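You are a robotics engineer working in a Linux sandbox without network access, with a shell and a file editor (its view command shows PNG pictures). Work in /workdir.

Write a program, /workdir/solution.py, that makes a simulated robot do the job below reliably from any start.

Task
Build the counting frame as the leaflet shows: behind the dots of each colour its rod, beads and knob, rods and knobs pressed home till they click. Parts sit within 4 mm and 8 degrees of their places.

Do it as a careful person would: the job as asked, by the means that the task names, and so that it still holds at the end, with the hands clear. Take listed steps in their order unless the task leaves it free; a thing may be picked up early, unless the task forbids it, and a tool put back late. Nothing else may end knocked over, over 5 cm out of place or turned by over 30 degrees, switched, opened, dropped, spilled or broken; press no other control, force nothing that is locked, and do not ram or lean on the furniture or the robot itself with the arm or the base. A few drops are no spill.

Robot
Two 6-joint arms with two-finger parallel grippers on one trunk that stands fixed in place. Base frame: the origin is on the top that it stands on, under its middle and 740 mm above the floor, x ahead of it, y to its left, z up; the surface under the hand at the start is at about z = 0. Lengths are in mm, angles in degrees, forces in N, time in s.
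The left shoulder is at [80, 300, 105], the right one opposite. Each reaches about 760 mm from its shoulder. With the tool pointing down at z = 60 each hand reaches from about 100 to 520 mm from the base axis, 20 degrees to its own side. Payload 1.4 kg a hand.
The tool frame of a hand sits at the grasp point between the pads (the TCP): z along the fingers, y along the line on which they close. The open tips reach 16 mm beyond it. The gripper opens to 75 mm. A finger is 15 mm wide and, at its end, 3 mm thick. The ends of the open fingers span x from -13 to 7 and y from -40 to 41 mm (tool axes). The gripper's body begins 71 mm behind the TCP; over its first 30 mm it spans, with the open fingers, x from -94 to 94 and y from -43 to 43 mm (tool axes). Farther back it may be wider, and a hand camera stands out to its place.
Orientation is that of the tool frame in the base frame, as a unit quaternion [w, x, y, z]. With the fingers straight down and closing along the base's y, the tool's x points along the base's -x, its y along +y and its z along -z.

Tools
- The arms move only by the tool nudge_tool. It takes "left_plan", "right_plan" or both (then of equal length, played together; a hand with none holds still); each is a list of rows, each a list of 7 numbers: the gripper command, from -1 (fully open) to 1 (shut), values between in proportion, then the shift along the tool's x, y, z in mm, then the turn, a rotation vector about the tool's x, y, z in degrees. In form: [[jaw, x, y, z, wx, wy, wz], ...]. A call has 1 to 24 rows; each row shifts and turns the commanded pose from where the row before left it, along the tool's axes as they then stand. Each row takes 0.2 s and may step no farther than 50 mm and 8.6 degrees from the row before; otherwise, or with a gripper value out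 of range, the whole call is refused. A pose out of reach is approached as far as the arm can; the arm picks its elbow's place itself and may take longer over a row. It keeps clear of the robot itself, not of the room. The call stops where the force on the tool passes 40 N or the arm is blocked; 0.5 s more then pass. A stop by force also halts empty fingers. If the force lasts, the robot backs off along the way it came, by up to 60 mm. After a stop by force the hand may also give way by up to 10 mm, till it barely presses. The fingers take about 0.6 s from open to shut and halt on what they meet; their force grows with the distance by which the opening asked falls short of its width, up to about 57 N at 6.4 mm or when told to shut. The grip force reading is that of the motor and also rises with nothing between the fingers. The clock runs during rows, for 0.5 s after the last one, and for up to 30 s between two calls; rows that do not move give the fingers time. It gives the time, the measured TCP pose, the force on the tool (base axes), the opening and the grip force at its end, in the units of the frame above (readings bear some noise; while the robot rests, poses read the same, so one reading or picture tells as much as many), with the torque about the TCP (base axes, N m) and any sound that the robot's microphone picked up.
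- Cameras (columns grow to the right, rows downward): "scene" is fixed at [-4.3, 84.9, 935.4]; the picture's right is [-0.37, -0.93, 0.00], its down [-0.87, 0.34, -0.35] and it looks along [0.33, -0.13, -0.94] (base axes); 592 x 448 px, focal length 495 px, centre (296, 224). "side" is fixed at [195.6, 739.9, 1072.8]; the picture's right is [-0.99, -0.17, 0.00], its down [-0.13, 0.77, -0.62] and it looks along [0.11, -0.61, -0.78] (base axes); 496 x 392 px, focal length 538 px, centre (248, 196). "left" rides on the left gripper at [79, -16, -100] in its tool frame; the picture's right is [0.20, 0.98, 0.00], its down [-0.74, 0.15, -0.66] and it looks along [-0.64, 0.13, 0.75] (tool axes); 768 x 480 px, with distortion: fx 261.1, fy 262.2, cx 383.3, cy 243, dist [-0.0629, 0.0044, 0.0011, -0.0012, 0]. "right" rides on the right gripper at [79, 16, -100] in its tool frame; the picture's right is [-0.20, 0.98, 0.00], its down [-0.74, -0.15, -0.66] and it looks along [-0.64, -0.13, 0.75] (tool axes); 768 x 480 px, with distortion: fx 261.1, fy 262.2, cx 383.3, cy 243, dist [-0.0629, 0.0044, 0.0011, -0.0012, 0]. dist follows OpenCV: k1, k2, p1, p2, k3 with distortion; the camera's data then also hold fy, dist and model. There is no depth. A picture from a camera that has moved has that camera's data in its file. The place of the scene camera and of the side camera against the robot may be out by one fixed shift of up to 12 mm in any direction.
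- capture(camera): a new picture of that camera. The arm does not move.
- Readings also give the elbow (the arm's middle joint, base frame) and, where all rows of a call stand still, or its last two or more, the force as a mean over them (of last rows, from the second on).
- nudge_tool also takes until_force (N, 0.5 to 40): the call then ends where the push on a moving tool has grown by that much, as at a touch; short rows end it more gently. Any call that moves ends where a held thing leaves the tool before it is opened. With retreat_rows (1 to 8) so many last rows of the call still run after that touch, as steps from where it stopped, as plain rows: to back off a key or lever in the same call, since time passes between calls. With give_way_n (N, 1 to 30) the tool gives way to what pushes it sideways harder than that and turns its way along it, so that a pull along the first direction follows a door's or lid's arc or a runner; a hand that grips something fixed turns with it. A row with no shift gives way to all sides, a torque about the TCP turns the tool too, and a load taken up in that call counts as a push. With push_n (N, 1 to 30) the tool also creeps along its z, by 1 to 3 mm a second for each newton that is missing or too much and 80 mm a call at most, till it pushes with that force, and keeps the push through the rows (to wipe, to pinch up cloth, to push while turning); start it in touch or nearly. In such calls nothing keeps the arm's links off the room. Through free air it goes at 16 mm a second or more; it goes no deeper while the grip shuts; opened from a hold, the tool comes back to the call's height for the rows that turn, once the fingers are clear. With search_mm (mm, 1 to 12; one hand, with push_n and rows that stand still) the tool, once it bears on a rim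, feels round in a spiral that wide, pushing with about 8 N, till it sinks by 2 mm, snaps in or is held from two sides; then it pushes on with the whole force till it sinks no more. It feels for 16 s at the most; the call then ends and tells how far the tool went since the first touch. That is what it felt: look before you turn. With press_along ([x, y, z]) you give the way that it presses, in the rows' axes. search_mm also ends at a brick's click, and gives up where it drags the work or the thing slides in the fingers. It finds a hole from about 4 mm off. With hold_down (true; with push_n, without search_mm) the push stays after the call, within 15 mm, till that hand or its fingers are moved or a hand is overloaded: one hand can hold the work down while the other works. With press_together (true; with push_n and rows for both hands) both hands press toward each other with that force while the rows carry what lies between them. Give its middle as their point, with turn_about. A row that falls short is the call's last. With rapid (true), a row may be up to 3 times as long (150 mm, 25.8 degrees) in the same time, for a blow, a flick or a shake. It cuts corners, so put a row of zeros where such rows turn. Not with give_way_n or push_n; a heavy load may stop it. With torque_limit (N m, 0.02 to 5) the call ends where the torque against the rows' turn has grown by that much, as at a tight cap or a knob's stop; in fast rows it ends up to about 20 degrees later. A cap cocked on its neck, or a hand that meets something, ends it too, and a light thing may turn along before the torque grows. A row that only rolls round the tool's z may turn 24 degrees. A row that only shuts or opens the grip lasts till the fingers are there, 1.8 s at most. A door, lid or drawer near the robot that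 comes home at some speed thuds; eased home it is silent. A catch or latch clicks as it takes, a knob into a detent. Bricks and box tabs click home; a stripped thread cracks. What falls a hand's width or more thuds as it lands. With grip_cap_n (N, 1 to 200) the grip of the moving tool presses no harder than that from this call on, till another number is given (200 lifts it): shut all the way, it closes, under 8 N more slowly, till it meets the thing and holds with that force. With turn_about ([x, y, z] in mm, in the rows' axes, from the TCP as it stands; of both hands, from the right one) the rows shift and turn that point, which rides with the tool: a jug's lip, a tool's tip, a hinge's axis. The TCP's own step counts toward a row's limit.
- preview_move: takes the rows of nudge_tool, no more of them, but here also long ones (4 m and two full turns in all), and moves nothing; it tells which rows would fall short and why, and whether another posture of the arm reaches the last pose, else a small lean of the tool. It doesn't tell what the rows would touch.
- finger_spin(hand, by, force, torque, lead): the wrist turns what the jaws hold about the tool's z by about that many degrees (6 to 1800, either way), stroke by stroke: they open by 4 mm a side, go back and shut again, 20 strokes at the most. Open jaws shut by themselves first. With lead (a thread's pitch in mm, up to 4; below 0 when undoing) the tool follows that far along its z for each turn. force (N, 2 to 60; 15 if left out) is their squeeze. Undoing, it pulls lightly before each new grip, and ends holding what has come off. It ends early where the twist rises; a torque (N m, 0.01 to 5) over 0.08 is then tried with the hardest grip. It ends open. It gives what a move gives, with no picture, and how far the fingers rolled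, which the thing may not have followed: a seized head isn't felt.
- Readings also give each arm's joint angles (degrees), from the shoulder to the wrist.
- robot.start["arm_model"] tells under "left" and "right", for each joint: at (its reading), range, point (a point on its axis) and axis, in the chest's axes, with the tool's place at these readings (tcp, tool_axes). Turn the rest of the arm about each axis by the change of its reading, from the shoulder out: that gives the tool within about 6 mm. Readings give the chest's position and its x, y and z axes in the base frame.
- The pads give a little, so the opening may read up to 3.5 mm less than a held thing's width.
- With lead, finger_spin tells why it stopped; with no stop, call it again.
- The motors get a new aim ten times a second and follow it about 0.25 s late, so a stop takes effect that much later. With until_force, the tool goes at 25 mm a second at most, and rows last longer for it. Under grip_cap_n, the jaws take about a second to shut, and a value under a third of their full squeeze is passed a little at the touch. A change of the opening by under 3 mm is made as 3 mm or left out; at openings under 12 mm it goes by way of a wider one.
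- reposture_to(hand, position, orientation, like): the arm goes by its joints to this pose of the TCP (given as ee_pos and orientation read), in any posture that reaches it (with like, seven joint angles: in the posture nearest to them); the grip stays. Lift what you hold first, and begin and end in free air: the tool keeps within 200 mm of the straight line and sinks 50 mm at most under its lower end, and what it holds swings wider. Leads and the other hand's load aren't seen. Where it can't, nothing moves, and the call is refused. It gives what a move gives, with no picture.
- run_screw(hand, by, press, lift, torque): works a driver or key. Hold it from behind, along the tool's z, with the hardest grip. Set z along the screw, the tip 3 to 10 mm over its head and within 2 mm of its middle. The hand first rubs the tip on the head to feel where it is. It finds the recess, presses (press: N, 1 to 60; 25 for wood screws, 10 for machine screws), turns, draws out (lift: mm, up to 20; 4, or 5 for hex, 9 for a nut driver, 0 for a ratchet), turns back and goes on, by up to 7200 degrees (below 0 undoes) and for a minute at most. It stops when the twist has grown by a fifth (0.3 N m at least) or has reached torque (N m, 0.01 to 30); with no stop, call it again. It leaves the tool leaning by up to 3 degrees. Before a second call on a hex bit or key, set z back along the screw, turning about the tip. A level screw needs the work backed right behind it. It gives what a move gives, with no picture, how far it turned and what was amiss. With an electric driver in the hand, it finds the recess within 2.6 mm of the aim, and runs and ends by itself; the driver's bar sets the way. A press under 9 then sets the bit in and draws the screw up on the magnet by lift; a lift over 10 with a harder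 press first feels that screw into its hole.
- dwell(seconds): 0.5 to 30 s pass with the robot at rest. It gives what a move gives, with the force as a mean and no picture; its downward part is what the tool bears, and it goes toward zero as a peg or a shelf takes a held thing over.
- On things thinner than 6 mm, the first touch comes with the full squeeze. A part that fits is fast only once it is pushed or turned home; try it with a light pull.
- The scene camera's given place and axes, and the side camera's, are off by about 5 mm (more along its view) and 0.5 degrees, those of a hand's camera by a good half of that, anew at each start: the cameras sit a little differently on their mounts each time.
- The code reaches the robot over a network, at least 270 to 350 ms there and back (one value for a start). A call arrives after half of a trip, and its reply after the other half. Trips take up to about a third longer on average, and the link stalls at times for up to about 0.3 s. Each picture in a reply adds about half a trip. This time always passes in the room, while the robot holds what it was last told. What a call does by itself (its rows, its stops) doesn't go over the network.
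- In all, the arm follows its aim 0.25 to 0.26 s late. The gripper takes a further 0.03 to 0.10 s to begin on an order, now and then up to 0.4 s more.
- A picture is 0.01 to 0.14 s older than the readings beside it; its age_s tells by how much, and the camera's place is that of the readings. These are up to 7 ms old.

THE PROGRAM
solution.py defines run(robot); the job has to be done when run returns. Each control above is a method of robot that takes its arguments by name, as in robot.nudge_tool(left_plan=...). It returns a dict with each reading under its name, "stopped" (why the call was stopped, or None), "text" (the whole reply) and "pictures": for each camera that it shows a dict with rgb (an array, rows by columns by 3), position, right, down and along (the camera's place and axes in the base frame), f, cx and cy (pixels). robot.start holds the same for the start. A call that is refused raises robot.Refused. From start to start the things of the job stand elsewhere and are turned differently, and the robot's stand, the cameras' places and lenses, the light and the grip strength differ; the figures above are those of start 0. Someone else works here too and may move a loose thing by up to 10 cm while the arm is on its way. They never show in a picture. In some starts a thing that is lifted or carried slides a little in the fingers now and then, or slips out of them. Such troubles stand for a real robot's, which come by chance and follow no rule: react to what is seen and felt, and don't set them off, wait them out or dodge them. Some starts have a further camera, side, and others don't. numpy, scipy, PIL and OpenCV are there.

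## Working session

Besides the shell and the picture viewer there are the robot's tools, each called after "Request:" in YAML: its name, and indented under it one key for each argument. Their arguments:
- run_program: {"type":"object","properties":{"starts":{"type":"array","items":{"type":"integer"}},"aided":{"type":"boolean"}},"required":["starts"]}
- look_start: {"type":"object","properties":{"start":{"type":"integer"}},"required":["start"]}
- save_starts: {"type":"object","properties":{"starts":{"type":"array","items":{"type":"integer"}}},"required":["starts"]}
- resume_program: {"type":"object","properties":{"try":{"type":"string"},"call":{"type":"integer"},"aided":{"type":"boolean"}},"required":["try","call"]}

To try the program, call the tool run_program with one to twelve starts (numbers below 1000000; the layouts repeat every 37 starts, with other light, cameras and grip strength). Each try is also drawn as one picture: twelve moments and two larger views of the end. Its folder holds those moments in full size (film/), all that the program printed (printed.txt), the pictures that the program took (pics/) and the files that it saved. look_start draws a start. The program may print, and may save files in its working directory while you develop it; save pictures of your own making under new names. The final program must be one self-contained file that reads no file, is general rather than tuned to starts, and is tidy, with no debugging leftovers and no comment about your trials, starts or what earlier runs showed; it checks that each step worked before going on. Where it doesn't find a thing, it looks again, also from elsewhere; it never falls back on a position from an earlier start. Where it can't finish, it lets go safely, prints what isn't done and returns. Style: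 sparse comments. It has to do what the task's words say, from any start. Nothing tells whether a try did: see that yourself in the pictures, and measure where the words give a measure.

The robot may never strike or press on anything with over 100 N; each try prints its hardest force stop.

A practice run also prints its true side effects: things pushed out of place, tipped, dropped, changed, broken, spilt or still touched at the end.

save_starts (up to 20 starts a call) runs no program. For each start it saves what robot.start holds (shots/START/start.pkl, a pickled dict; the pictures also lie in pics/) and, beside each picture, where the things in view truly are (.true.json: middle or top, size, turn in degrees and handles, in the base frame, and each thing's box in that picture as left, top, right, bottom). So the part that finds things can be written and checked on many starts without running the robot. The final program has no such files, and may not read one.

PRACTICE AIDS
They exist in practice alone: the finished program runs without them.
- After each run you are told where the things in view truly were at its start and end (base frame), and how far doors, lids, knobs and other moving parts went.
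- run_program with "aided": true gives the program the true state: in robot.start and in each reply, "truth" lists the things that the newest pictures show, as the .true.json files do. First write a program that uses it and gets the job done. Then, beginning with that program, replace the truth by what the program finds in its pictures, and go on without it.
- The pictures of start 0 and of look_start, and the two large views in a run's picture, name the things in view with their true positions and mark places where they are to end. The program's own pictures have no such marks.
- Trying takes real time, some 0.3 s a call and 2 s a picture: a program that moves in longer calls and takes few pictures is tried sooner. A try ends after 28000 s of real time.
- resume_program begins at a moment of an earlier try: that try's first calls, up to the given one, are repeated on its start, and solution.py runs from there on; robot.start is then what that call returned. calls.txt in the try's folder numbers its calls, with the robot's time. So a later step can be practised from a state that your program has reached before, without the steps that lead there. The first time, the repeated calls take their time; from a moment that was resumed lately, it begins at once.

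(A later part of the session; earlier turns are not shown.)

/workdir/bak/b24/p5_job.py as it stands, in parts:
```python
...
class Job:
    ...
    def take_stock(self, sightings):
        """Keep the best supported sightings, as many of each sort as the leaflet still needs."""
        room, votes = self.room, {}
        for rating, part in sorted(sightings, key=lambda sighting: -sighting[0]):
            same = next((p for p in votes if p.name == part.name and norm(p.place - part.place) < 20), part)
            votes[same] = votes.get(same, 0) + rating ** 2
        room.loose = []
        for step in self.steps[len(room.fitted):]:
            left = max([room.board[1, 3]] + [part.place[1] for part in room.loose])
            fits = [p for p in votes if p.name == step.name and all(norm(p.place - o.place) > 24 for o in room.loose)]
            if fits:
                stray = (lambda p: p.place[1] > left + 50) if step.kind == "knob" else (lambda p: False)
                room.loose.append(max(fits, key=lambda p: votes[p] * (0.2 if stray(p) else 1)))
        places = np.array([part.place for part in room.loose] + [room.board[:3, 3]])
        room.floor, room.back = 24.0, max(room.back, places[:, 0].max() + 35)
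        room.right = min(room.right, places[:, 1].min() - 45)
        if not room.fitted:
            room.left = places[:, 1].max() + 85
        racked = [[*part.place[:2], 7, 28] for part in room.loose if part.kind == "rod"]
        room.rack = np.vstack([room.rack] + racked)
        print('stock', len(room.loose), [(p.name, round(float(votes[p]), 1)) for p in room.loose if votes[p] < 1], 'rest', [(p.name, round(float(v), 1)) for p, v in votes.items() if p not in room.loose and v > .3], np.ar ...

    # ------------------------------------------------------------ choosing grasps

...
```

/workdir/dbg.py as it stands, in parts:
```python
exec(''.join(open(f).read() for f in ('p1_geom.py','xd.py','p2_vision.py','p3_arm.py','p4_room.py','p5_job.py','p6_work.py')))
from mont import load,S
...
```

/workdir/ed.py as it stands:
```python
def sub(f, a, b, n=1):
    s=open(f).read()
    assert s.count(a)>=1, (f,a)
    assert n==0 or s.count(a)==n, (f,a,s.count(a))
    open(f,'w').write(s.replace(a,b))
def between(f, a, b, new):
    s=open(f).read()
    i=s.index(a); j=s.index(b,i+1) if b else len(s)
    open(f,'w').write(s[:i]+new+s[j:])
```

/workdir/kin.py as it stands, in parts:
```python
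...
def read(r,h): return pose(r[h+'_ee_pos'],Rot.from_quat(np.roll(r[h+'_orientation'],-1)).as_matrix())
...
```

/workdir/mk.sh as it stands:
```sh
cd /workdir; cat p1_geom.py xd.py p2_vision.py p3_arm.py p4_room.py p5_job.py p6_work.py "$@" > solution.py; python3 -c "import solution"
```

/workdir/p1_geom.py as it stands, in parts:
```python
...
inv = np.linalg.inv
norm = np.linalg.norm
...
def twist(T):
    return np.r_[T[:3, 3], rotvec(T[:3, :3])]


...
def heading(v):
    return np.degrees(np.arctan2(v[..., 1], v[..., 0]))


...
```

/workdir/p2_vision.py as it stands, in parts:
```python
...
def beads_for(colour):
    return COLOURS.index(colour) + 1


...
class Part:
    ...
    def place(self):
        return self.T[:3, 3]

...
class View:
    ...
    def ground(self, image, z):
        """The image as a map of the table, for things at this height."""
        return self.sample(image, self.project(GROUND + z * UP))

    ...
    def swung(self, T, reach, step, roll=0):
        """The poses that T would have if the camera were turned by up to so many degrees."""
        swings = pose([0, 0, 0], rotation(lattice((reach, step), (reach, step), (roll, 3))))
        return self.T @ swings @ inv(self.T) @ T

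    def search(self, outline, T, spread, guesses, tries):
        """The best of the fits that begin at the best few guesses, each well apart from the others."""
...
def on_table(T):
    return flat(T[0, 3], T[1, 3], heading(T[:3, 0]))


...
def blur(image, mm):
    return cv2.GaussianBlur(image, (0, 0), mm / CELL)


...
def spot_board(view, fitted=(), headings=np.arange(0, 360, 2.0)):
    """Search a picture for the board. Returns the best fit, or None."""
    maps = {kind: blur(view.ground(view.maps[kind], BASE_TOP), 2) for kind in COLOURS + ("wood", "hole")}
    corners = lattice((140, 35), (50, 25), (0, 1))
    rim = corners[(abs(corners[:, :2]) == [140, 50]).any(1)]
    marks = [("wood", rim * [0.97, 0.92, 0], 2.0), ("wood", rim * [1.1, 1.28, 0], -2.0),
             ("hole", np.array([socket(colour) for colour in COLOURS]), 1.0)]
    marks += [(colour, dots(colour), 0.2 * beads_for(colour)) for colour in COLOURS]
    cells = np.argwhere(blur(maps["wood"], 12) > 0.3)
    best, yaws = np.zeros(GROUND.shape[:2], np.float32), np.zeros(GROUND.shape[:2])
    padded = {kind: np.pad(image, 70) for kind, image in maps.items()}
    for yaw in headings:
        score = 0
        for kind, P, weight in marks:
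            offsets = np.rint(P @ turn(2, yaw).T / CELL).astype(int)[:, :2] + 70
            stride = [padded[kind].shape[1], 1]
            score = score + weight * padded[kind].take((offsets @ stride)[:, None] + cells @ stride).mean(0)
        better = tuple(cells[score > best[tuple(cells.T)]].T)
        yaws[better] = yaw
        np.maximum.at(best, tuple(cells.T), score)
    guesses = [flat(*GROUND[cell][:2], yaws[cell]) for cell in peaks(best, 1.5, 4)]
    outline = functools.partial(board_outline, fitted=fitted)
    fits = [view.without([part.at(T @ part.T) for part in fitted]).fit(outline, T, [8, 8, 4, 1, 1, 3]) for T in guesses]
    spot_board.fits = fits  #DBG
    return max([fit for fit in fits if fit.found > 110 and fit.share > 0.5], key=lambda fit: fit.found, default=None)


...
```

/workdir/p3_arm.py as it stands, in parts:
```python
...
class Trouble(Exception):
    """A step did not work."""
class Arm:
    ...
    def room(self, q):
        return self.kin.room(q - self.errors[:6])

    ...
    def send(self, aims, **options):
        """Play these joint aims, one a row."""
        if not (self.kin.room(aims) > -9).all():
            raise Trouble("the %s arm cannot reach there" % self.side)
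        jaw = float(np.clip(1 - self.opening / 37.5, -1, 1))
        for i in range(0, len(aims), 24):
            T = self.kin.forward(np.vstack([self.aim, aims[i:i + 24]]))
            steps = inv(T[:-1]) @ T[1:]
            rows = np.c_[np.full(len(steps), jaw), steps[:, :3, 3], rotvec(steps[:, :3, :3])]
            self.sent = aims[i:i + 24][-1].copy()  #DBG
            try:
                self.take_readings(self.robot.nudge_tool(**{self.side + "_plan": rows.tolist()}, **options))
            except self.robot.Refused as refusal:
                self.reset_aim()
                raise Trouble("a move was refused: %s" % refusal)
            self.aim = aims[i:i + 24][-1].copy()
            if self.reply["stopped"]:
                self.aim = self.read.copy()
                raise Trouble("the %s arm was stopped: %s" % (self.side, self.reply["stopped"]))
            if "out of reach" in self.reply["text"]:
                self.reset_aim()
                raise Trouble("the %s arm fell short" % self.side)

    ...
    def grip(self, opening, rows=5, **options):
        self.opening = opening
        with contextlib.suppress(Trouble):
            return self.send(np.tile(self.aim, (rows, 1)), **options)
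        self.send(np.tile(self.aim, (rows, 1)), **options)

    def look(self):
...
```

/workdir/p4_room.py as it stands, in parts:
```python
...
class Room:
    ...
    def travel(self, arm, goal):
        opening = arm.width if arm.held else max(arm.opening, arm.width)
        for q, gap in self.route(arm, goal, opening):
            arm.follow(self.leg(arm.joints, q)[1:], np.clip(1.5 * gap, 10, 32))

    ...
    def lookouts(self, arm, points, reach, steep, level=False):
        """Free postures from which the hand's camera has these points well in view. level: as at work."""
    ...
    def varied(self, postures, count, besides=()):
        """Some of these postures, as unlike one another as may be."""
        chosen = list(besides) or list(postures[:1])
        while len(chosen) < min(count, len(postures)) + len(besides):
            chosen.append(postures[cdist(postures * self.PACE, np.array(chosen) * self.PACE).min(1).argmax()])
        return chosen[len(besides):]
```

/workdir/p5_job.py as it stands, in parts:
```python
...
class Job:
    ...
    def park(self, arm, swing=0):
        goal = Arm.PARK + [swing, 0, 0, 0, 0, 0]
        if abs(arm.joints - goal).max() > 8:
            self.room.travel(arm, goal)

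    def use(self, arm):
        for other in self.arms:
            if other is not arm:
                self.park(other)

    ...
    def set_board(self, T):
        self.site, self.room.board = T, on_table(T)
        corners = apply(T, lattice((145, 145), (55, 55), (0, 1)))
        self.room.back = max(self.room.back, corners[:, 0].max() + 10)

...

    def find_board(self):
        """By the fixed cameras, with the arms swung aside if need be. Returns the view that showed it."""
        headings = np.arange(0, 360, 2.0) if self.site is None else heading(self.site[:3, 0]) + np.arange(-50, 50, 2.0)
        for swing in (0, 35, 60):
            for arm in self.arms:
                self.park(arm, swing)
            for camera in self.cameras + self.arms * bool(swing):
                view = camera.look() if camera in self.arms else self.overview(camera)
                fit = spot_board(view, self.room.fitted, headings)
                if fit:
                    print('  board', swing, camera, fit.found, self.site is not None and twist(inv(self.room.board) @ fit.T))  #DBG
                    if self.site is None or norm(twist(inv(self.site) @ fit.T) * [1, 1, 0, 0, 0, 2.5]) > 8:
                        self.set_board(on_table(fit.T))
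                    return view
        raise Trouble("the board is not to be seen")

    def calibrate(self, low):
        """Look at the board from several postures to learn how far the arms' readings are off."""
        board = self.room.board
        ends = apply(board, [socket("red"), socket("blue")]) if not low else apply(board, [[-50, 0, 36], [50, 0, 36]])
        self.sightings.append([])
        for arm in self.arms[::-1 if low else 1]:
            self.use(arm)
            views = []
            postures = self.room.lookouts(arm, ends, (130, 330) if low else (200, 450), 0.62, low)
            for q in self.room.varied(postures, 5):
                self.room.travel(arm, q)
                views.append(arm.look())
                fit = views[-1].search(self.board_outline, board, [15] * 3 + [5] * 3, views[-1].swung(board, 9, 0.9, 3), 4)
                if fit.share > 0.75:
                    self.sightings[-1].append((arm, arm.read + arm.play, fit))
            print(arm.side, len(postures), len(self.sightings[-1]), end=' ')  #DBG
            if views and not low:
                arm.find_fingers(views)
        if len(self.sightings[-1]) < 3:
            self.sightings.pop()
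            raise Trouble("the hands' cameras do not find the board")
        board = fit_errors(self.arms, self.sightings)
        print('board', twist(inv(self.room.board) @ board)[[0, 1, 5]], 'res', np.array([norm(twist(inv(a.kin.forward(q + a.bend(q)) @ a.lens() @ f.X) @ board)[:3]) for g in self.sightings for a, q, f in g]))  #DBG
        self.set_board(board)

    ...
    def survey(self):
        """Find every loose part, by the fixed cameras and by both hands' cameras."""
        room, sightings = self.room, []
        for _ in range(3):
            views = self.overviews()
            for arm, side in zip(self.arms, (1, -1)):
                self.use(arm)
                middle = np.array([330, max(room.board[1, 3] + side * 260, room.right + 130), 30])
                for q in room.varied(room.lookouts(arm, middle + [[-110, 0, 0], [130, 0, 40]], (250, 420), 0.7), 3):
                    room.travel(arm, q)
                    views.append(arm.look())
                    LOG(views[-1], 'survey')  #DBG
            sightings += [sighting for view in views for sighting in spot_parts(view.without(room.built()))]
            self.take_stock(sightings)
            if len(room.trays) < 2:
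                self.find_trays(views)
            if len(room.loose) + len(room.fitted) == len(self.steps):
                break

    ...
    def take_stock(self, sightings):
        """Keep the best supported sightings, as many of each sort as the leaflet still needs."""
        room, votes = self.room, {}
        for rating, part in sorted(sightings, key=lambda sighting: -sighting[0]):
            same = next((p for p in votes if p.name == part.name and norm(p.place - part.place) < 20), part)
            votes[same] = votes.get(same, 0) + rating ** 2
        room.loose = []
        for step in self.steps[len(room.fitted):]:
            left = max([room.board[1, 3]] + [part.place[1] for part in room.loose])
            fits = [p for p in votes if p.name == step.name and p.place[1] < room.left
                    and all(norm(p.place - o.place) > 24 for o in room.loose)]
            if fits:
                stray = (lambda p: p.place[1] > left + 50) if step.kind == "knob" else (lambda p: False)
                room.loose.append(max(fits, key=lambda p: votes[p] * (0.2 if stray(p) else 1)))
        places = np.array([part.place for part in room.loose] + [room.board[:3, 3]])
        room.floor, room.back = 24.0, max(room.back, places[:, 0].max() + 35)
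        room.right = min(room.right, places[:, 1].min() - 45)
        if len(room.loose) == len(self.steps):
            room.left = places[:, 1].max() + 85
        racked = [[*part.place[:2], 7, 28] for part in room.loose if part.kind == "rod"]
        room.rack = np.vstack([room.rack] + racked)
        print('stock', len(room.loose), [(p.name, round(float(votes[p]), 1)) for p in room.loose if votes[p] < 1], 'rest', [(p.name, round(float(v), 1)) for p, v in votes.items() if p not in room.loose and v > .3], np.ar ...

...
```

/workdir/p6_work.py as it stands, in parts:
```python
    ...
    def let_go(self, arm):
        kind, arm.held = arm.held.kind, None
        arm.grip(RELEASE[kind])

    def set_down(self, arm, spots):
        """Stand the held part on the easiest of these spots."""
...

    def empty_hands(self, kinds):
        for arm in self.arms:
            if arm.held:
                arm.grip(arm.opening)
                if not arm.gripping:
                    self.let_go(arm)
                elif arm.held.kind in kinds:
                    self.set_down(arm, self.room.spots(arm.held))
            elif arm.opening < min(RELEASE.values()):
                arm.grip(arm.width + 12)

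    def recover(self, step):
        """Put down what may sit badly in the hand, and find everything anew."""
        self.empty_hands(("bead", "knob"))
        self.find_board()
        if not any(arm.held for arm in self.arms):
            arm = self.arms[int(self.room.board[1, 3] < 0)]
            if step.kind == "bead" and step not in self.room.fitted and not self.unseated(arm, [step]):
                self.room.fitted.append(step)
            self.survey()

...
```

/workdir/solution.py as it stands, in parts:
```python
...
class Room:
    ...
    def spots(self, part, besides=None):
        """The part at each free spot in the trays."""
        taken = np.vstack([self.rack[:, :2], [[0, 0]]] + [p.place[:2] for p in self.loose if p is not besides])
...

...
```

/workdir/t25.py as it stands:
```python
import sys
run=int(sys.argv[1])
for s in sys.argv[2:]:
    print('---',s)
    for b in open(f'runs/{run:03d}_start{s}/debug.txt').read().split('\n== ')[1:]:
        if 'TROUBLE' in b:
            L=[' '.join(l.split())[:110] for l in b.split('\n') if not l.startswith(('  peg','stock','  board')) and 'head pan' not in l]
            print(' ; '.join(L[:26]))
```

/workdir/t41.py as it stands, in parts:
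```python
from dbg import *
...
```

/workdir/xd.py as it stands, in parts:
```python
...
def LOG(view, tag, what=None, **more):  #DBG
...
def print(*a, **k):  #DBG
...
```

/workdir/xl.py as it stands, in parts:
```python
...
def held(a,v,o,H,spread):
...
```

View /workdir/v/a.png

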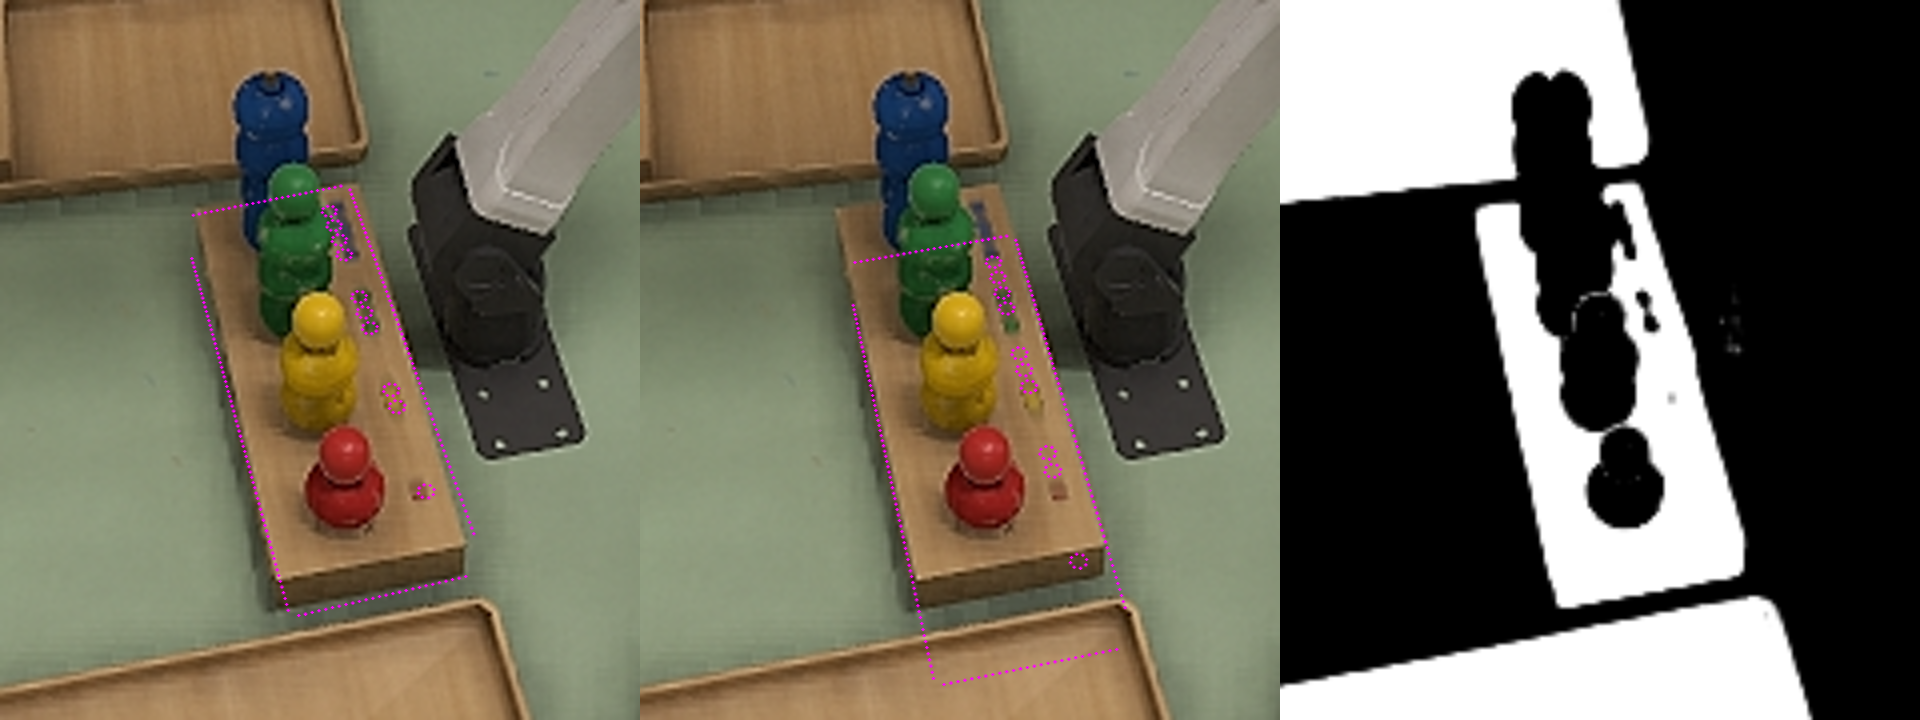

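```bash
cd /workdir; python3 - <<'E'
from ed import *
sub('p2_vision.py','''    cells = np.argwhere(blur(maps["wood"], 12) > 0.3)
''','''    for part in fitted:
        if part.kind == "bead":
            maps[part] = blur(view.ground(view.maps[part.colour], part.place[2]), 12)
            marks.append((part, part.place[None], 2 / beads_for(part.colour)))
    cells = np.argwhere(blur(maps["wood"], 25 if fitted else 12) > 0.3)
''')
sub('p2_vision.py','fit.found > 110 and fit.share > 0.5]','fit.found > 110 and fit.share > 0.58]')
between('p5_job.py','    def find_board(self):','    def calibrate','''    def board_views(self):
        """Pictures that may show the board: with the arms parked, swung aside, and looking at its last place."""
        for swing in (0, 35, 60):
            for arm in self.arms:
                self.park(arm, swing)
            yield from map(self.overview, self.cameras)
            yield from (arm.look() for arm in self.arms if swing)
        for arm in self.arms if self.site is not None else []:
            yield from self.looks(arm, [self.site[:3, 3]], (330, 480), 0.75, 2)

    def looks(self, arm, points, reach, steep, count, level=False):
        """Pictures of these points by a hand's camera, from so many sides."""
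        self.use(arm)
        for q in self.room.varied(self.room.lookouts(arm, points, reach, steep, level), count):
            self.room.travel(arm, q)
            yield arm.look()

    def find_board(self):
        """Returns the view that showed it."""
        headings = np.arange(0, 360, 2.0) if self.site is None else heading(self.site[:3, 0]) + np.arange(-50, 50, 2.0)
        for view in self.board_views():
            fit = spot_board(view, self.room.fitted, headings)
            if fit:
                print('  board', fit.found, fit.seen, self.site is not None and twist(inv(self.room.board) @ fit.T))  #DBG
                if self.site is None or norm(twist(inv(self.site) @ fit.T) * [1, 1, 0, 0, 0, 2.5]) > 8:
                    self.set_board(on_table(fit.T))
                return view
        raise Trouble("the board is not to be seen")

''')
between('p5_job.py','''            self.use(arm)
            views = []
            postures''','''            if views and not low''','''            views = []
            for view in self.looks(arm, ends, (130, 330) if low else (200, 450), 0.62, 5, low):
                views.append(view)
                fit = view.search(self.board_outline, board, [15] * 3 + [5] * 3, view.swung(board, 9, 0.9, 3), 4)
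                if fit.share > 0.75:
                    self.sightings[-1].append((arm, arm.read + arm.play, fit))
            print(arm.side, len(views), len(self.sightings[-1]), end=' ')  #DBG
''')
between('p5_job.py','''                self.use(arm)
                middle =''','''            sightings +=''','''                middle = np.array([330, max(room.board[1, 3] + side * 260, room.right + 130), 30])
                views += self.looks(arm, middle + [[-110, 0, 0], [130, 0, 40]], (250, 420), 0.7, 3)
            for view in views[len(self.cameras):]: LOG(view, 'survey')  #DBG
''')
E
python3 t41.py 2>&1 | head -20
```

```text
32 21 245 scene blue knob [(70, 231, 363), (8, 180, 474), (10, 205, 407), (41, 210, 527)]
32 21 246 side blue knob [(181, 229, 6), (25, 223, 138), (97, 219, 138)]
32 21 259 scene blue knob [(70, 231, 363), (6, 167, 480), (9, 206, 408), (41, 210, 527)]
32 21 260 side blue knob [(182, 232, 6), (9, 115, 60), (9, 192, 108)]
32 19 84 scene yellow bead [(268, 268, 2), (68, 244, 414), (24, 256, 47), (24, 231, 401)]
32 19 100 scene yellow bead [(268, 268, 2), (71, 245, 414), (23, 258, 47), (26, 232, 401)]
32 19 232 scene red knob [(234, 235, 3), (69, 224, 401), (14, 217, 250), (7, 213, 394)]
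32 24 120 scene blue bead [(245, 261, 0), (52, 181, 345), (20, 236, 382)]
32 24 240 scene blue knob [(232, 248, 2)]
32 20 64 scene yellow bead [(263, 266, 1), (12, 268, 68), (9, 227, 72), (119, 248, 311)]
32 20 112 scene green bead [(261, 264, 2), (103, 262, 240), (99, 232, 470), (22, 245, 210)]
32 20 142 scene green bead [(260, 264, 1), (97, 262, 239), (100, 213, 469)]
32 20 156 scene green bead [(261, 264, 1), (97, 262, 239), (99, 231, 470)]
32 20 170 scene green bead [(261, 264, 1), (97, 262, 239), (97, 234, 470)]
32 20 183 scene green bead [(261, 264, 1), (97, 262, 239), (99, 226, 470)]
32 20 184 side green bead [(132, 211, 18)]
30 10 112 scene green bead [(169, 259, 1), (14, 219, 552), (31, 226, 566), (34, 213, 596)]
30 10 140 scene green bead [(171, 257, 2), (14, 219, 553), (29, 218, 570), (37, 213, 596)]
30 10 141 side green bead [(159, 186, 1), (21, 169, 224), (9, 169, 224), (15, 157, 240)]
30 10 161 scene green bead [(172, 258, 2), (12, 216, 544), (30, 228, 567), (38, 227, 591)]
```

```bash
cd /workdir; python3 - <<'E'
from ed import *
between('p5_job.py','''        places = np.array([part.place for part in room.loose] + [room.board[:3, 3]])''','''        racked =''','''        if not room.fitted:
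            places = np.array([part.place for part in room.loose] + [room.board[:3, 3]])
            room.floor, room.back = 24.0, max(room.back, places[:, 0].max() + 35)
            room.right = min(room.right, places[:, 1].min() - 45)
            if len(room.loose) == len(self.steps):
                room.left = places[:, 1].max() + 85
''')
sub('p3_arm.py','''        jaw = float(np.clip(1 - self.opening / 37.5, -1, 1))
''','''        jaw = float(np.clip(1 - self.opening / 37.5, -1, 1))
        aims = np.vstack([np.linspace(self.aim, aims[0], 2 + int(abs(aims[0] - self.aim).max() / 3))[1:-1], aims])
''')
between('p6_work.py','    def empty_hands','    def recover','''    def empty_hands(self, kinds):
        for arm in self.arms:
            if arm.held and not arm.gripping:
                self.let_go(arm)
            elif arm.held and arm.held.kind in kinds:
                self.set_down(arm, self.room.spots(arm.held))
            elif not arm.held and arm.opening == 0:
                arm.grip(min(arm.width + 12, 75))

''')
E
sh mk.sh; python3 -c "
import ast,sys
src=open('/workdir/solution.py').read();print(len(src.split('\n')))"; cat t6.py | head -30
```

```text
1771
from dbg import *
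from tr import truth,load,S
import sys,time
def mock(s):
    class R: start=load(s)
    J=Job(R);T=truth(s);b=[t for t in T if 'frame base' in t['name']][0];room=J.room;room.back=0
    J.set_board(flat(*b['centre'][:2],b['yaw']));c={t['name']:np.array(t['centre']) for t in T}
    if not('yellow rod' in c and 'green rod' in c or 'yellow rod' in c and 'red rod' in c): return None
    y=c['yellow rod'];d=(c['red rod']-y)/2 if 'red rod' in c else (c['green rod']-y)/3;d[2]=0
    L=[Part('rod',k,pose([*(y+d*i)[:2],9])) for i,k in enumerate(('yellow','blue','red','green'))]
    L+=[Part('bead',t['name'].split()[0],pose(t['centre'])) for t in T if 'bead' in t['name']]
    u=unit(d);w=np.cross(u,UP)
    for k,(i,j) in dict(yellow=(32,70),green=(32,137),blue=(112,70),red=(112,137)).items(): L.append(Part('knob',k,pose([*(y+u*i+w*j)[:2],19.6])))
    v=View(R.start['pictures']['scene']);f=spot_board(v,J.board_outline)
    if f: v.T=shifted(v.T,room.board[:3,3]-f.T[:3,3])
    room.right=spot_wall(v,room.board)
    if room.right<-790: room.right=0
    import io
    with contextlib.redirect_stdout(io.StringIO()): J.take_stock([(1,p) for p in L])
    fits=[spot_tray([v],np.mean([p.place for p in room.loose if (p.place[1]-room.board[1,3])*side>0],0)) for side in (1,-1)]
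    room.trays=[on_table(f.T) for f in fits if f]
    for a in J.arms: a.read=Arm.PARK.copy()
    return J
if __name__=='__main__':
  for s in list(S)[int(sys.argv[1])::2]:
    J=mock(s)
    if not J: continue
    out=[];t0=time.time()
    for st in J.steps:
        try:
```

Request:
run_program:
  starts: [25,26,27,28,30,31,32,33]
  aided: true

```text
start 25: the program ran to its end; ended at 351 s after 107 calls; force stops 0; side effects: count rod blue is still touched; picture: runs/035_start25/film.png
truly, at the start (base frame, mm): counting frame base middle [319.0, -25.0, 18.0], turned 24.0 degrees; red dough bead middle [383.0, 263.0, 22.0], turned 96.0 degrees; yellow dough bead middle [243.0, -260.0, 22.0], turned 135.0 degrees; yellow dough bead middle [237.0, 247.0, 22.0], turned -76.0 degrees; green dough bead middle [311.0, 252.0, 22.0], turned -170.0 degrees; green dough bead middle [458.0, 268.0, 22.0], turned -29.0 degrees; green dough bead middle [243.0, -338.0, 22.0], turned 104.0 degrees; blue dough bead middle [242.0, 164.0, 22.0], turned -123.0 degrees; blue dough bead middle [320.0, 169.0, 22.0], turned 18.0 degrees; blue dough bead middle [463.0, 187.0, 22.0], turned 159.0 degrees; blue dough bead middle [389.0, 181.0, 22.0], turned -60.0 degrees; red rod middle [452.0, -333.0, 43.0], turned -92.0 degrees; red knob middle [315.0, -343.0, 20.0], turned -92.0 degrees; yellow rod middle [457.0, -237.0, 60.0], turned -92.0 degrees; yellow knob middle [385.0, -266.0, 20.0], turned -92.0 degrees; green rod middle [450.0, -381.0, 77.0], turned -92.0 degrees
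truly, at the end (base frame, mm): counting frame base middle [319.0, -25.0, 18.0], turned 24.0 degrees; red dough bead middle [383.0, 263.0, 22.0], turned 96.0 degrees; yellow dough bead middle [242.0, -260.0, 22.0], turned 135.0 degrees; yellow dough bead middle [237.0, 247.0, 22.0], turned -76.0 degrees; green dough bead middle [311.0, 252.0, 22.0], turned -170.0 degrees; green dough bead middle [458.0, 268.0, 22.0], turned -29.0 degrees; green dough bead middle [243.0, -338.0, 22.0], turned 104.0 degrees; blue dough bead middle [242.0, 164.0, 22.0], turned -123.0 degrees; blue dough bead middle [320.0, 169.0, 22.0], turned 18.0 degrees; blue dough bead middle [463.0, 187.0, 22.0], turned 159.0 degrees; blue dough bead middle [389.0, 181.0, 22.0], turned -60.0 degrees; red rod middle [452.0, -333.0, 43.0], turned -92.0 degrees; red knob middle [315.0, -343.0, 20.0], turned -92.0 degrees; yellow rod middle [457.0, -237.0, 60.0], turned -92.0 degrees; yellow knob middle [385.0, -266.0, 20.0], turned -92.0 degrees; green rod middle [450.0, -380.0, 77.0], turned -92.0 degrees
TROUBLE no room to fit the blue rod 337.1 12
TROUBLE no room to fit the blue rod 347.3 13
TROUBLE no room to fit the blue rod 347.3 14
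TROUBLE no room to fit the blue rod 347.3 15
TROUBLE no room to fit the blue rod 347.3 16
Not done: blue rod, green rod, yellow rod, red rod, red bead, yellow bead, yellow bead, green bead, green bead

start 26: the program ran to its end; ended at 1784 s after 677 calls; force stops 0; side effects: none; picture: runs/035_start26/film.png
truly, at the start (base frame, mm): counting frame base middle [245.0, -51.0, 18.0], turned -135.0 degrees; red dough bead middle [334.0, 279.0, 22.0], turned 96.0 degrees; yellow dough bead middle [275.0, -265.0, 22.0], turned 137.0 degrees; yellow dough bead middle [188.0, 263.0, 22.0], turned -76.0 degrees; green dough bead middle [262.0, 268.0, 22.0], turned -170.0 degrees; green dough bead middle [409.0, 284.0, 22.0], turned -29.0 degrees; green dough bead middle [279.0, -344.0, 22.0], turned 106.0 degrees; blue dough bead middle [192.0, 180.0, 22.0], turned -123.0 degrees; blue dough bead middle [270.0, 185.0, 22.0], turned 18.0 degrees; blue dough bead middle [413.0, 202.0, 22.0], turned 159.0 degrees; blue dough bead middle [340.0, 196.0, 22.0], turned -60.0 degrees; red rod middle [488.0, -329.0, 43.0], turned -90.0 degrees; red knob middle [351.0, -345.0, 20.0], turned -90.0 degrees; yellow rod middle [488.0, -233.0, 60.0], turned -90.0 degrees; yellow knob middle [418.0, -265.0, 20.0], turned -90.0 degrees; green knob middle [353.0, -268.0, 20.0], turned -90.0 degrees
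truly, at the end (base frame, mm): counting frame base middle [246.0, -51.0, 18.0], turned -135.0 degrees; red dough bead middle [325.0, 19.0, 53.0], turned 105.0 degrees; yellow dough bead middle [276.0, -31.0, 53.0], turned 154.0 degrees; yellow dough bead middle [275.0, -31.0, 87.0], turned -108.0 degrees; green dough bead middle [226.0, -80.0, 121.0], turned 65.0 degrees; green dough bead middle [226.0, -80.0, 87.0], turned -80.0 degrees; green dough bead middle [227.0, -80.0, 53.0], turned 146.0 degrees; blue dough bead middle [178.0, -130.0, 155.0], turned 160.0 degrees; blue dough bead middle [176.0, -131.0, 53.0], turned 39.0 degrees; blue dough bead middle [176.0, -129.0, 121.0], turned 77.0 degrees; blue dough bead middle [177.0, -130.0, 87.0], turned -142.0 degrees; red rod middle [325.0, 19.0, 52.0], turned -49.0 degrees; red knob middle [325.0, 19.0, 89.0], turned -29.0 degrees; yellow knob middle [275.0, -31.0, 123.0], turned -51.0 degrees; green rod middle [226.0, -80.0, 86.0], turned -24.0 degrees; green knob middle [226.0, -80.0, 157.0], turned -51.0 degrees
TROUBLE the right arm was stopped: stopped in row 11 (right hand): the held thing left the tool; the commanded pose is 1130.5 117

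start 27: the program ran to its end; ended at 1625 s after 658 calls; force stops 0; side effects: none; picture: runs/035_start27/film.png
truly, at the start (base frame, mm): counting frame base middle [304.0, -192.0, 18.0], turned 177.0 degrees; red dough bead middle [286.0, 153.0, 22.0], turned 94.0 degrees; yellow dough bead middle [247.0, -358.0, 22.0], turned 138.0 degrees; yellow dough bead middle [140.0, 141.0, 22.0], turned -78.0 degrees; green dough bead middle [214.0, 144.0, 22.0], turned -172.0 degrees; green dough bead middle [361.0, 156.0, 22.0], turned -31.0 degrees; green dough bead middle [253.0, -437.0, 22.0], turned 107.0 degrees; blue dough bead middle [142.0, 58.0, 22.0], turned -125.0 degrees; blue dough bead middle [220.0, 61.0, 22.0], turned 16.0 degrees; blue dough bead middle [364.0, 75.0, 22.0], turned 157.0 degrees; blue dough bead middle [291.0, 70.0, 22.0], turned -62.0 degrees; red rod middle [461.0, -417.0, 43.0], turned -89.0 degrees; red knob middle [324.0, -436.0, 20.0], turned -89.0 degrees; yellow rod middle [459.0, -321.0, 60.0], turned -89.0 degrees; yellow knob middle [390.0, -355.0, 20.0], turned -89.0 degrees; green rod middle [462.0, -465.0, 77.0], turned -89.0 degrees
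truly, at the end (base frame, mm): counting frame base middle [304.0, -192.0, 18.0], turned 177.0 degrees; red dough bead middle [409.0, -205.0, 53.0], turned 3.0 degrees; yellow dough bead middle [339.0, -201.0, 53.0], turned 100.0 degrees; yellow dough bead middle [339.0, -201.0, 87.0], turned -56.0 degrees; green dough bead middle [269.0, -198.0, 53.0], turned 150.0 degrees; green dough bead middle [270.0, -197.0, 121.0], turned -88.0 degrees; green dough bead middle [269.0, -197.0, 87.0], turned 161.0 degrees; blue dough bead middle [199.0, -192.0, 155.0], turned 87.0 degrees; blue dough bead middle [199.0, -194.0, 121.0], turned -20.0 degrees; blue dough bead middle [199.0, -194.0, 87.0], turned 133.0 degrees; blue dough bead middle [200.0, -193.0, 53.0], turned -86.0 degrees; red rod middle [409.0, -204.0, 52.0], turned -49.0 degrees; red knob middle [409.0, -204.0, 89.0], turned -80.0 degrees; yellow rod middle [339.0, -200.0, 69.0], turned -58.0 degrees; yellow knob middle [339.0, -200.0, 123.0], turned -59.0 degrees; green rod middle [269.0, -197.0, 86.0], turned -49.0 degrees
TROUBLE the right arm was stopped: stopped in row 6 (right hand): the held thing left the tool; the commanded pose is  1234.2 149

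start 28: the program ran to its end; ended at 1568 s after 631 calls; force stops 0; side effects: none; picture: runs/035_start28/film.png
truly, at the start (base frame, mm): counting frame base middle [291.0, -181.0, 18.0], turned -165.0 degrees; red dough bead middle [282.0, 126.0, 22.0], turned 88.0 degrees; yellow dough bead middle [206.0, -397.0, 22.0], turned 130.0 degrees; yellow dough bead middle [135.0, 131.0, 22.0], turned -84.0 degrees; green dough bead middle [209.0, 125.0, 22.0], turned -178.0 degrees; green dough bead middle [357.0, 121.0, 22.0], turned -37.0 degrees; green dough bead middle [201.0, -475.0, 22.0], turned 99.0 degrees; blue dough bead middle [128.0, 48.0, 22.0], turned -131.0 degrees; blue dough bead middle [206.0, 42.0, 22.0], turned 10.0 degrees; blue dough bead middle [350.0, 39.0, 22.0], turned 151.0 degrees; blue dough bead middle [277.0, 44.0, 22.0], turned -68.0 degrees; red rod middle [410.0, -485.0, 43.0], turned -97.0 degrees; red knob middle [272.0, -485.0, 20.0], turned -97.0 degrees; yellow rod middle [422.0, -390.0, 60.0], turned -97.0 degrees; yellow knob middle [348.0, -413.0, 20.0], turned -97.0 degrees; green rod middle [405.0, -533.0, 77.0], turned -97.0 degrees
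truly, at the end (base frame, mm): counting frame base middle [291.0, -181.0, 18.0], turned -165.0 degrees; red dough bead middle [393.0, -160.0, 53.0], turned 70.0 degrees; yellow dough bead middle [326.0, -179.0, 53.0], turned 170.0 degrees; yellow dough bead middle [327.0, -178.0, 87.0], turned -45.0 degrees; green dough bead middle [259.0, -197.0, 87.0], turned 141.0 degrees; green dough bead middle [258.0, -197.0, 121.0], turned -39.0 degrees; green dough bead middle [259.0, -198.0, 53.0], turned 153.0 degrees; blue dough bead middle [191.0, -216.0, 155.0], turned 85.0 degrees; blue dough bead middle [190.0, -215.0, 53.0], turned -31.0 degrees; blue dough bead middle [192.0, -215.0, 121.0], turned 131.0 degrees; blue dough bead middle [190.0, -215.0, 87.0], turned -125.0 degrees; red rod middle [394.0, -160.0, 52.0], turned -66.0 degrees; red knob middle [394.0, -160.0, 89.0], turned -87.0 degrees; yellow rod middle [326.0, -179.0, 69.0], turned -84.0 degrees; yellow knob middle [326.0, -179.0, 123.0], turned -47.0 degrees; green rod middle [259.0, -197.0, 86.0], turned 70.0 degrees
TROUBLE the right arm was stopped: stopped in row 8 (right hand): the held thing left the tool; the commanded pose is  1234.2 153

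start 30: the program ran to its end; ended at 1582 s after 632 calls; force stops 0; side effects: none; picture: runs/035_start30/film.png
truly, at the start (base frame, mm): counting frame base middle [252.0, -143.0, 18.0], turned -91.0 degrees; red dough bead middle [315.0, 166.0, 22.0], turned 91.0 degrees; yellow dough bead middle [220.0, -374.0, 22.0], turned 138.0 degrees; yellow dough bead middle [168.0, 162.0, 22.0], turned -81.0 degrees; green dough bead middle [242.0, 161.0, 22.0], turned -175.0 degrees; green dough bead middle [390.0, 164.0, 22.0], turned -34.0 degrees; green dough bead middle [226.0, -452.0, 22.0], turned 107.0 degrees; blue dough bead middle [165.0, 79.0, 22.0], turned -128.0 degrees; blue dough bead middle [244.0, 78.0, 22.0], turned 13.0 degrees; blue dough bead middle [388.0, 83.0, 22.0], turned 154.0 degrees; blue dough bead middle [314.0, 83.0, 22.0], turned -65.0 degrees; red rod middle [434.0, -432.0, 43.0], turned -89.0 degrees; red knob middle [297.0, -452.0, 20.0], turned -89.0 degrees; yellow rod middle [432.0, -336.0, 60.0], turned -89.0 degrees; yellow knob middle [362.0, -370.0, 20.0], turned -89.0 degrees; green rod middle [435.0, -480.0, 77.0], turned -89.0 degrees
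truly, at the end (base frame, mm): counting frame base middle [252.0, -143.0, 18.0], turned -91.0 degrees; red dough bead middle [261.0, -38.0, 53.0], turned 41.0 degrees; yellow dough bead middle [259.0, -107.0, 53.0], turned 169.0 degrees; yellow dough bead middle [259.0, -108.0, 87.0], turned -54.0 degrees; green dough bead middle [258.0, -178.0, 53.0], turned 155.0 degrees; green dough bead middle [258.0, -177.0, 121.0], turned -85.0 degrees; green dough bead middle [258.0, -177.0, 87.0], turned -145.0 degrees; blue dough bead middle [256.0, -248.0, 155.0], turned -124.0 degrees; red rod middle [260.0, -38.0, 52.0], turned -16.0 degrees; red knob middle [260.0, -38.0, 89.0], turned -50.0 degrees; yellow rod middle [259.0, -108.0, 69.0], turned -29.0 degrees; yellow knob middle [259.0, -108.0, 123.0], turned -37.0 degrees; green rod middle [258.0, -178.0, 86.0], turned -30.0 degrees; green knob middle [258.0, -178.0, 157.0], turned -39.0 degrees; blue rod middle [257.0, -248.0, 103.0], turned -68.0 degrees; blue knob middle [257.0, -248.0, 191.0], turned -48.0 degrees

start 31: the program ran to its end; ended at 1509 s after 609 calls; force stops 0; side effects: none; picture: runs/035_start31/film.png
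truly, at the start (base frame, mm): counting frame base middle [291.0, -203.0, 18.0], turned -154.0 degrees; red dough bead middle [409.0, 73.0, 22.0], turned 90.0 degrees; yellow dough bead middle [164.0, -412.0, 22.0], turned 131.0 degrees; yellow dough bead middle [263.0, 70.0, 22.0], turned -82.0 degrees; green dough bead middle [336.0, 69.0, 22.0], turned -176.0 degrees; green dough bead middle [484.0, 72.0, 22.0], turned -35.0 degrees; green dough bead middle [159.0, -491.0, 22.0], turned 100.0 degrees; blue dough bead middle [259.0, -12.0, 22.0], turned -129.0 degrees; blue dough bead middle [338.0, -14.0, 22.0], turned 12.0 degrees; blue dough bead middle [482.0, -10.0, 22.0], turned 153.0 degrees; blue dough bead middle [408.0, -9.0, 22.0], turned -66.0 degrees; red rod middle [368.0, -499.0, 43.0], turned -96.0 degrees; red knob middle [230.0, -500.0, 20.0], turned -96.0 degrees; yellow rod middle [379.0, -404.0, 60.0], turned -96.0 degrees; yellow knob middle [306.0, -428.0, 20.0], turned -96.0 degrees; green rod middle [363.0, -547.0, 77.0], turned -96.0 degrees
truly, at the end (base frame, mm): counting frame base middle [291.0, -203.0, 18.0], turned -154.0 degrees; red dough bead middle [390.0, -164.0, 53.0], turned 25.0 degrees; yellow dough bead middle [326.0, -194.0, 53.0], turned 144.0 degrees; yellow dough bead middle [325.0, -194.0, 87.0], turned -94.0 degrees; green dough bead middle [263.0, -224.0, 87.0], turned 106.0 degrees; green dough bead middle [263.0, -224.0, 121.0], turned -34.0 degrees; green dough bead middle [264.0, -224.0, 53.0], turned 151.0 degrees; blue dough bead middle [200.0, -256.0, 155.0], turned -165.0 degrees; blue dough bead middle [201.0, -255.0, 87.0], turned -52.0 degrees; blue dough bead middle [200.0, -255.0, 121.0],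 turned 128.0 degrees; blue dough bead middle [200.0, -255.0, 53.0], turned -102.0 degrees; red knob middle [389.0, -164.0, 89.0], turned -26.0 degrees; yellow rod middle [326.0, -194.0, 69.0], turned -66.0 degrees; yellow knob middle [326.0, -194.0, 123.0], turned -46.0 degrees; green knob middle [263.0, -225.0, 157.0], turned -35.0 degrees; blue rod middle [200.0, -255.0, 103.0], turned -75.0 degrees

start 32: the program ran to its end; ended at 1516 s after 605 calls; force stops 0; side effects: none; picture: runs/035_start32/film.png
truly, at the start (base frame, mm): counting frame base middle [311.0, -21.0, 18.0], turned 168.0 degrees; red dough bead middle [368.0, 225.0, 22.0], turned 90.0 degrees; yellow dough bead middle [213.0, -265.0, 22.0], turned 149.0 degrees; yellow dough bead middle [221.0, 225.0, 22.0], turned -82.0 degrees; green dough bead middle [295.0, 222.0, 22.0], turned -176.0 degrees; green dough bead middle [443.0, 222.0, 22.0], turned -35.0 degrees; green dough bead middle [234.0, -341.0, 22.0], turned 118.0 degrees; blue dough bead middle [217.0, 142.0, 22.0], turned -129.0 degrees; blue dough bead middle [295.0, 139.0, 22.0], turned 12.0 degrees; blue dough bead middle [439.0, 141.0, 22.0], turned 153.0 degrees; blue dough bead middle [365.0, 142.0, 22.0], turned -66.0 degrees; red rod middle [434.0, -281.0, 43.0], turned -78.0 degrees; red knob middle [304.0, -326.0, 20.0], turned -78.0 degrees; yellow rod middle [414.0, -188.0, 60.0], turned -78.0 degrees; yellow knob middle [352.0, -234.0, 20.0], turned -78.0 degrees; green rod middle [445.0, -328.0, 77.0], turned -77.0 degrees
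truly, at the end (base frame, mm): counting frame base middle [311.0, -21.0, 18.0], turned 168.0 degrees; red dough bead middle [413.0, -49.0, 53.0], turned 64.0 degrees; yellow dough bead middle [345.0, -34.0, 53.0], turned -175.0 degrees; yellow dough bead middle [343.0, -34.0, 87.0], turned -139.0 degrees; green dough bead middle [276.0, -21.0, 87.0], turned 162.0 degrees; green dough bead middle [275.0, -20.0, 53.0], turned -63.0 degrees; green dough bead middle [277.0, -20.0, 121.0], turned 179.0 degrees; blue dough bead middle [207.0, -6.0, 155.0], turned 164.0 degrees; blue dough bead middle [207.0, -7.0, 121.0], turned -16.0 degrees; blue dough bead middle [207.0, -7.0, 53.0], turned 112.0 degrees; blue dough bead middle [206.0, -6.0, 87.0], turned -103.0 degrees; red rod middle [413.0, -49.0, 52.0], turned -46.0 degrees; red knob middle [413.0, -49.0, 89.0], turned -38.0 degrees; yellow rod middle [344.0, -35.0, 69.0], turned -78.0 degrees; yellow knob middle [344.0, -35.0, 123.0], turned -46.0 degrees; green knob middle [276.0, -21.0, 157.0], turned -36.0 degrees

start 33: the program ran to its end; ended at 1569 s after 633 calls; force stops 0; side effects: none; picture: runs/035_start33/film.png
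truly, at the start (base frame, mm): counting frame base middle [302.0, -231.0, 18.0], turned -103.0 degrees; red dough bead middle [306.0, 91.0, 22.0], turned 92.0 degrees; yellow dough bead middle [115.0, -479.0, 22.0], turned 135.0 degrees; yellow dough bead middle [160.0, 83.0, 22.0], turned -80.0 degrees; green dough bead middle [234.0, 83.0, 22.0], turned -174.0 degrees; green dough bead middle [381.0, 91.0, 22.0], turned -33.0 degrees; green dough bead middle [116.0, -558.0, 22.0], turned 104.0 degrees; blue dough bead middle [159.0, 0.0, 22.0], turned -127.0 degrees; blue dough bead middle [237.0, 1.0, 22.0], turned 14.0 degrees; blue dough bead middle [381.0, 10.0, 22.0], turned 155.0 degrees; blue dough bead middle [308.0, 8.0, 22.0], turned -64.0 degrees; red rod middle [325.0, -552.0, 43.0], turned -92.0 degrees; red knob middle [187.0, -562.0, 20.0], turned -92.0 degrees; yellow rod middle [329.0, -456.0, 60.0], turned -92.0 degrees; yellow knob middle [258.0, -485.0, 20.0], turned -92.0 degrees; green rod middle [323.0, -600.0, 77.0], turned -92.0 degrees
truly, at the end (base frame, mm): counting frame base middle [302.0, -231.0, 18.0], turned -103.0 degrees; red dough bead middle [332.0, -130.0, 53.0], turned 132.0 degrees; yellow dough bead middle [317.0, -198.0, 53.0], turned -146.0 degrees; yellow dough bead middle [317.0, -198.0, 87.0], turned -37.0 degrees; green dough bead middle [301.0, -266.0, 87.0], turned -61.0 degrees; green dough bead middle [301.0, -266.0, 121.0], turned -146.0 degrees; blue dough bead middle [285.0, -335.0, 155.0], turned 50.0 degrees; blue dough bead middle [285.0, -335.0, 53.0], turned -127.0 degrees; red rod middle [333.0, -130.0, 52.0], turned -3.0 degrees; red knob middle [333.0, -130.0, 89.0], turned 8.0 degrees; yellow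 rod middle [317.0, -198.0, 69.0], turned -22.0 degrees; yellow knob middle [317.0, -198.0, 123.0], turned -23.0 degrees; green rod middle [301.0, -266.0, 86.0], turned -53.0 degrees; green knob middle [301.0, -266.0, 157.0], turned -22.0 degrees; blue rod middle [284.0, -334.0, 103.0], turned -60.0 degrees; blue knob middle [284.0, -334.0, 191.0], turned -22.0 degrees
```

```bash
cd /workdir; mkdir -p bak/b35; cp p?_*.py bak/b35/; cut -c1-220 runs/035_start25/debug.txt | head -40; python3 t25.py 35 26 27 28 | cut -c1-1500
```

```text
  board 314.0 338.0 False
left 5 5 right 5 10 board [13.6 -7.  -1.1] res [0.9 2.8 0.7 1.2 3.4 1.  1.1 0.9 1.9 0.5]
stock 18 [('red rod', 0.2), ('red knob', 0.2)] rest [('red knob', 2.8), ('blue knob', 0.7), ('green knob', 0.7), ('yellow knob', 1.0), ('green knob', 1.1), ('green knob', 0.4), ('blue knob', 0.4), ('red knob', 0.6), ('bl
trays [(np.float64(226.0), np.float64(1.0), array([353.7, 209.8])), (np.float64(198.0), np.float64(0.9), array([ 339.9, -310.2]))]
right 5 5 left 5 10 board [-2.   0.5  0. ] res [2.3 2.5 2.4 1.7 4.  0.9 2.6 2.3 3.1 1.4 3.3 1.6 0.7 0.6 0.6 1.9 0.9 2.  1.1 0.6]
== blue rod right burden 2 tilt 35  306.8 [ 452.9 -295.3    9. ]
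  seen [-3.3  0.2 -0.7] 0.95 1.0 [-4.   0.7]
  seen [ 1.4  0.3 -1.2] 0.94 1.0 [-5.   0.8]
  miss [-2.2  0.5 -1.3]
  miss [-0.7  0.4 -0.3]
shut [ 58.3  -1.  103. ] p [ 441.5 -293.4  125.6] F [-0.2, 0.5, 0.2] w 10.9 g 52.8
  held [ 3.3 -0.3 -1.7] 1.9033835378681985
TROUBLE no room to fit the blue rod 337.1 12
Trying again: no room to fit the blue rod
  board 314.0 338.0 [ 1.9 -0.5  0.1  0.   0.1  1. ]
TROUBLE no room to fit the blue rod 347.3 13
Trying again: no room to fit the blue rod
  board 311.0 338.0 [ 1.9 -0.5  0.1 -0.   0.2  1. ]
TROUBLE no room to fit the blue rod 347.3 14
Trying again: no room to fit the blue rod
  board 313.0 338.0 [ 1.9 -0.5  0.2  0.   0.2  1. ]
TROUBLE no room to fit the blue rod 347.3 15
Trying again: no room to fit the blue rod
  board 313.0 338.0 [ 2.  -0.5  0.  -0.   0.1  1. ]
TROUBLE no room to fit the blue rod 347.3 16
Giving up: no room to fit the blue rod
Not done: blue rod, green rod, yellow rod, red rod, red bead, yellow bead, yellow bead, green bead, green bead, green bead, blue bead, blue bead, blue bead, blue bead, red knob, yellow knob, green knob, blue knob
--- 26
blue bead right burden 8 tilt 20 1085.0 [193.5 177.4 22. ] ; seen [-2.7 1.7 2. ] 0.95 1.0 ; seen [-0.9 -1.1 0.1] 0.92 1.0 ; seen [0.2 0.2 0.4] 0.87 0.9 ; miss [ 1.3 -0.9 3.2] ; seen [-0.3 -0.5 -0.6] 0.84 0.83 ; miss [ 1. -2.1 -0.7] ; seen [0.4 0.3 0.8] 0.87 0.87 ; miss [ 0.5 -0.9 -0.7] ; shut [-0.5 -1. 4.3] p [187.1 176.1 29.8] F [-0.3, 1.8, 0.6] w 39.9 g 1.0 ; held [-1.3 -0. 2.1] 1.2510461488549746e-05 ; !! 1130.5 ['heard: thud', 'stopped in row 11 (right hand): the held thing left the tool; the commanded pose is ; TROUBLE the right arm was stopped: stopped in row 11 (right hand): the held thing left the tool; the commanded ; Trying again: the right arm was stopped: stopped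 in row 11 (right hand): the held thing left the tool; the com ; painted blue bead 0.0 ; painted blue bead 0.17 ; painted blue bead 0.21 ; painted blue bead 0.26
--- 27
red knob right burden 0 tilt 5 1230.7 [ 341. -428.8 19.6] ; !! 1234.2 ['stopped in row 6 (right hand): the held thing left the tool; the commanded pose is now the measure ; TROUBLE the right arm was stopped: stopped in row 6 (right hand): the held thing left the tool; the commanded  ; Trying again: the right arm was stopped: stopped in row 6 (right hand): the held thing left the tool; the comm
--- 28
red knob right burden 1 tilt 5 1230.1 [ 269.2 -484.9 19.6] ; !! 1234.2 ['stopped in row 8 (right hand): the held thing left the tool; the commanded pose is now the measure ; TROUBLE the right arm was stopped: stopped in row 8 (right hand): the held thing left the tool; the commanded  ; Trying again: the right arm was stopped: stopped in row 8 (right hand): the held thing left the tool; the comm
```

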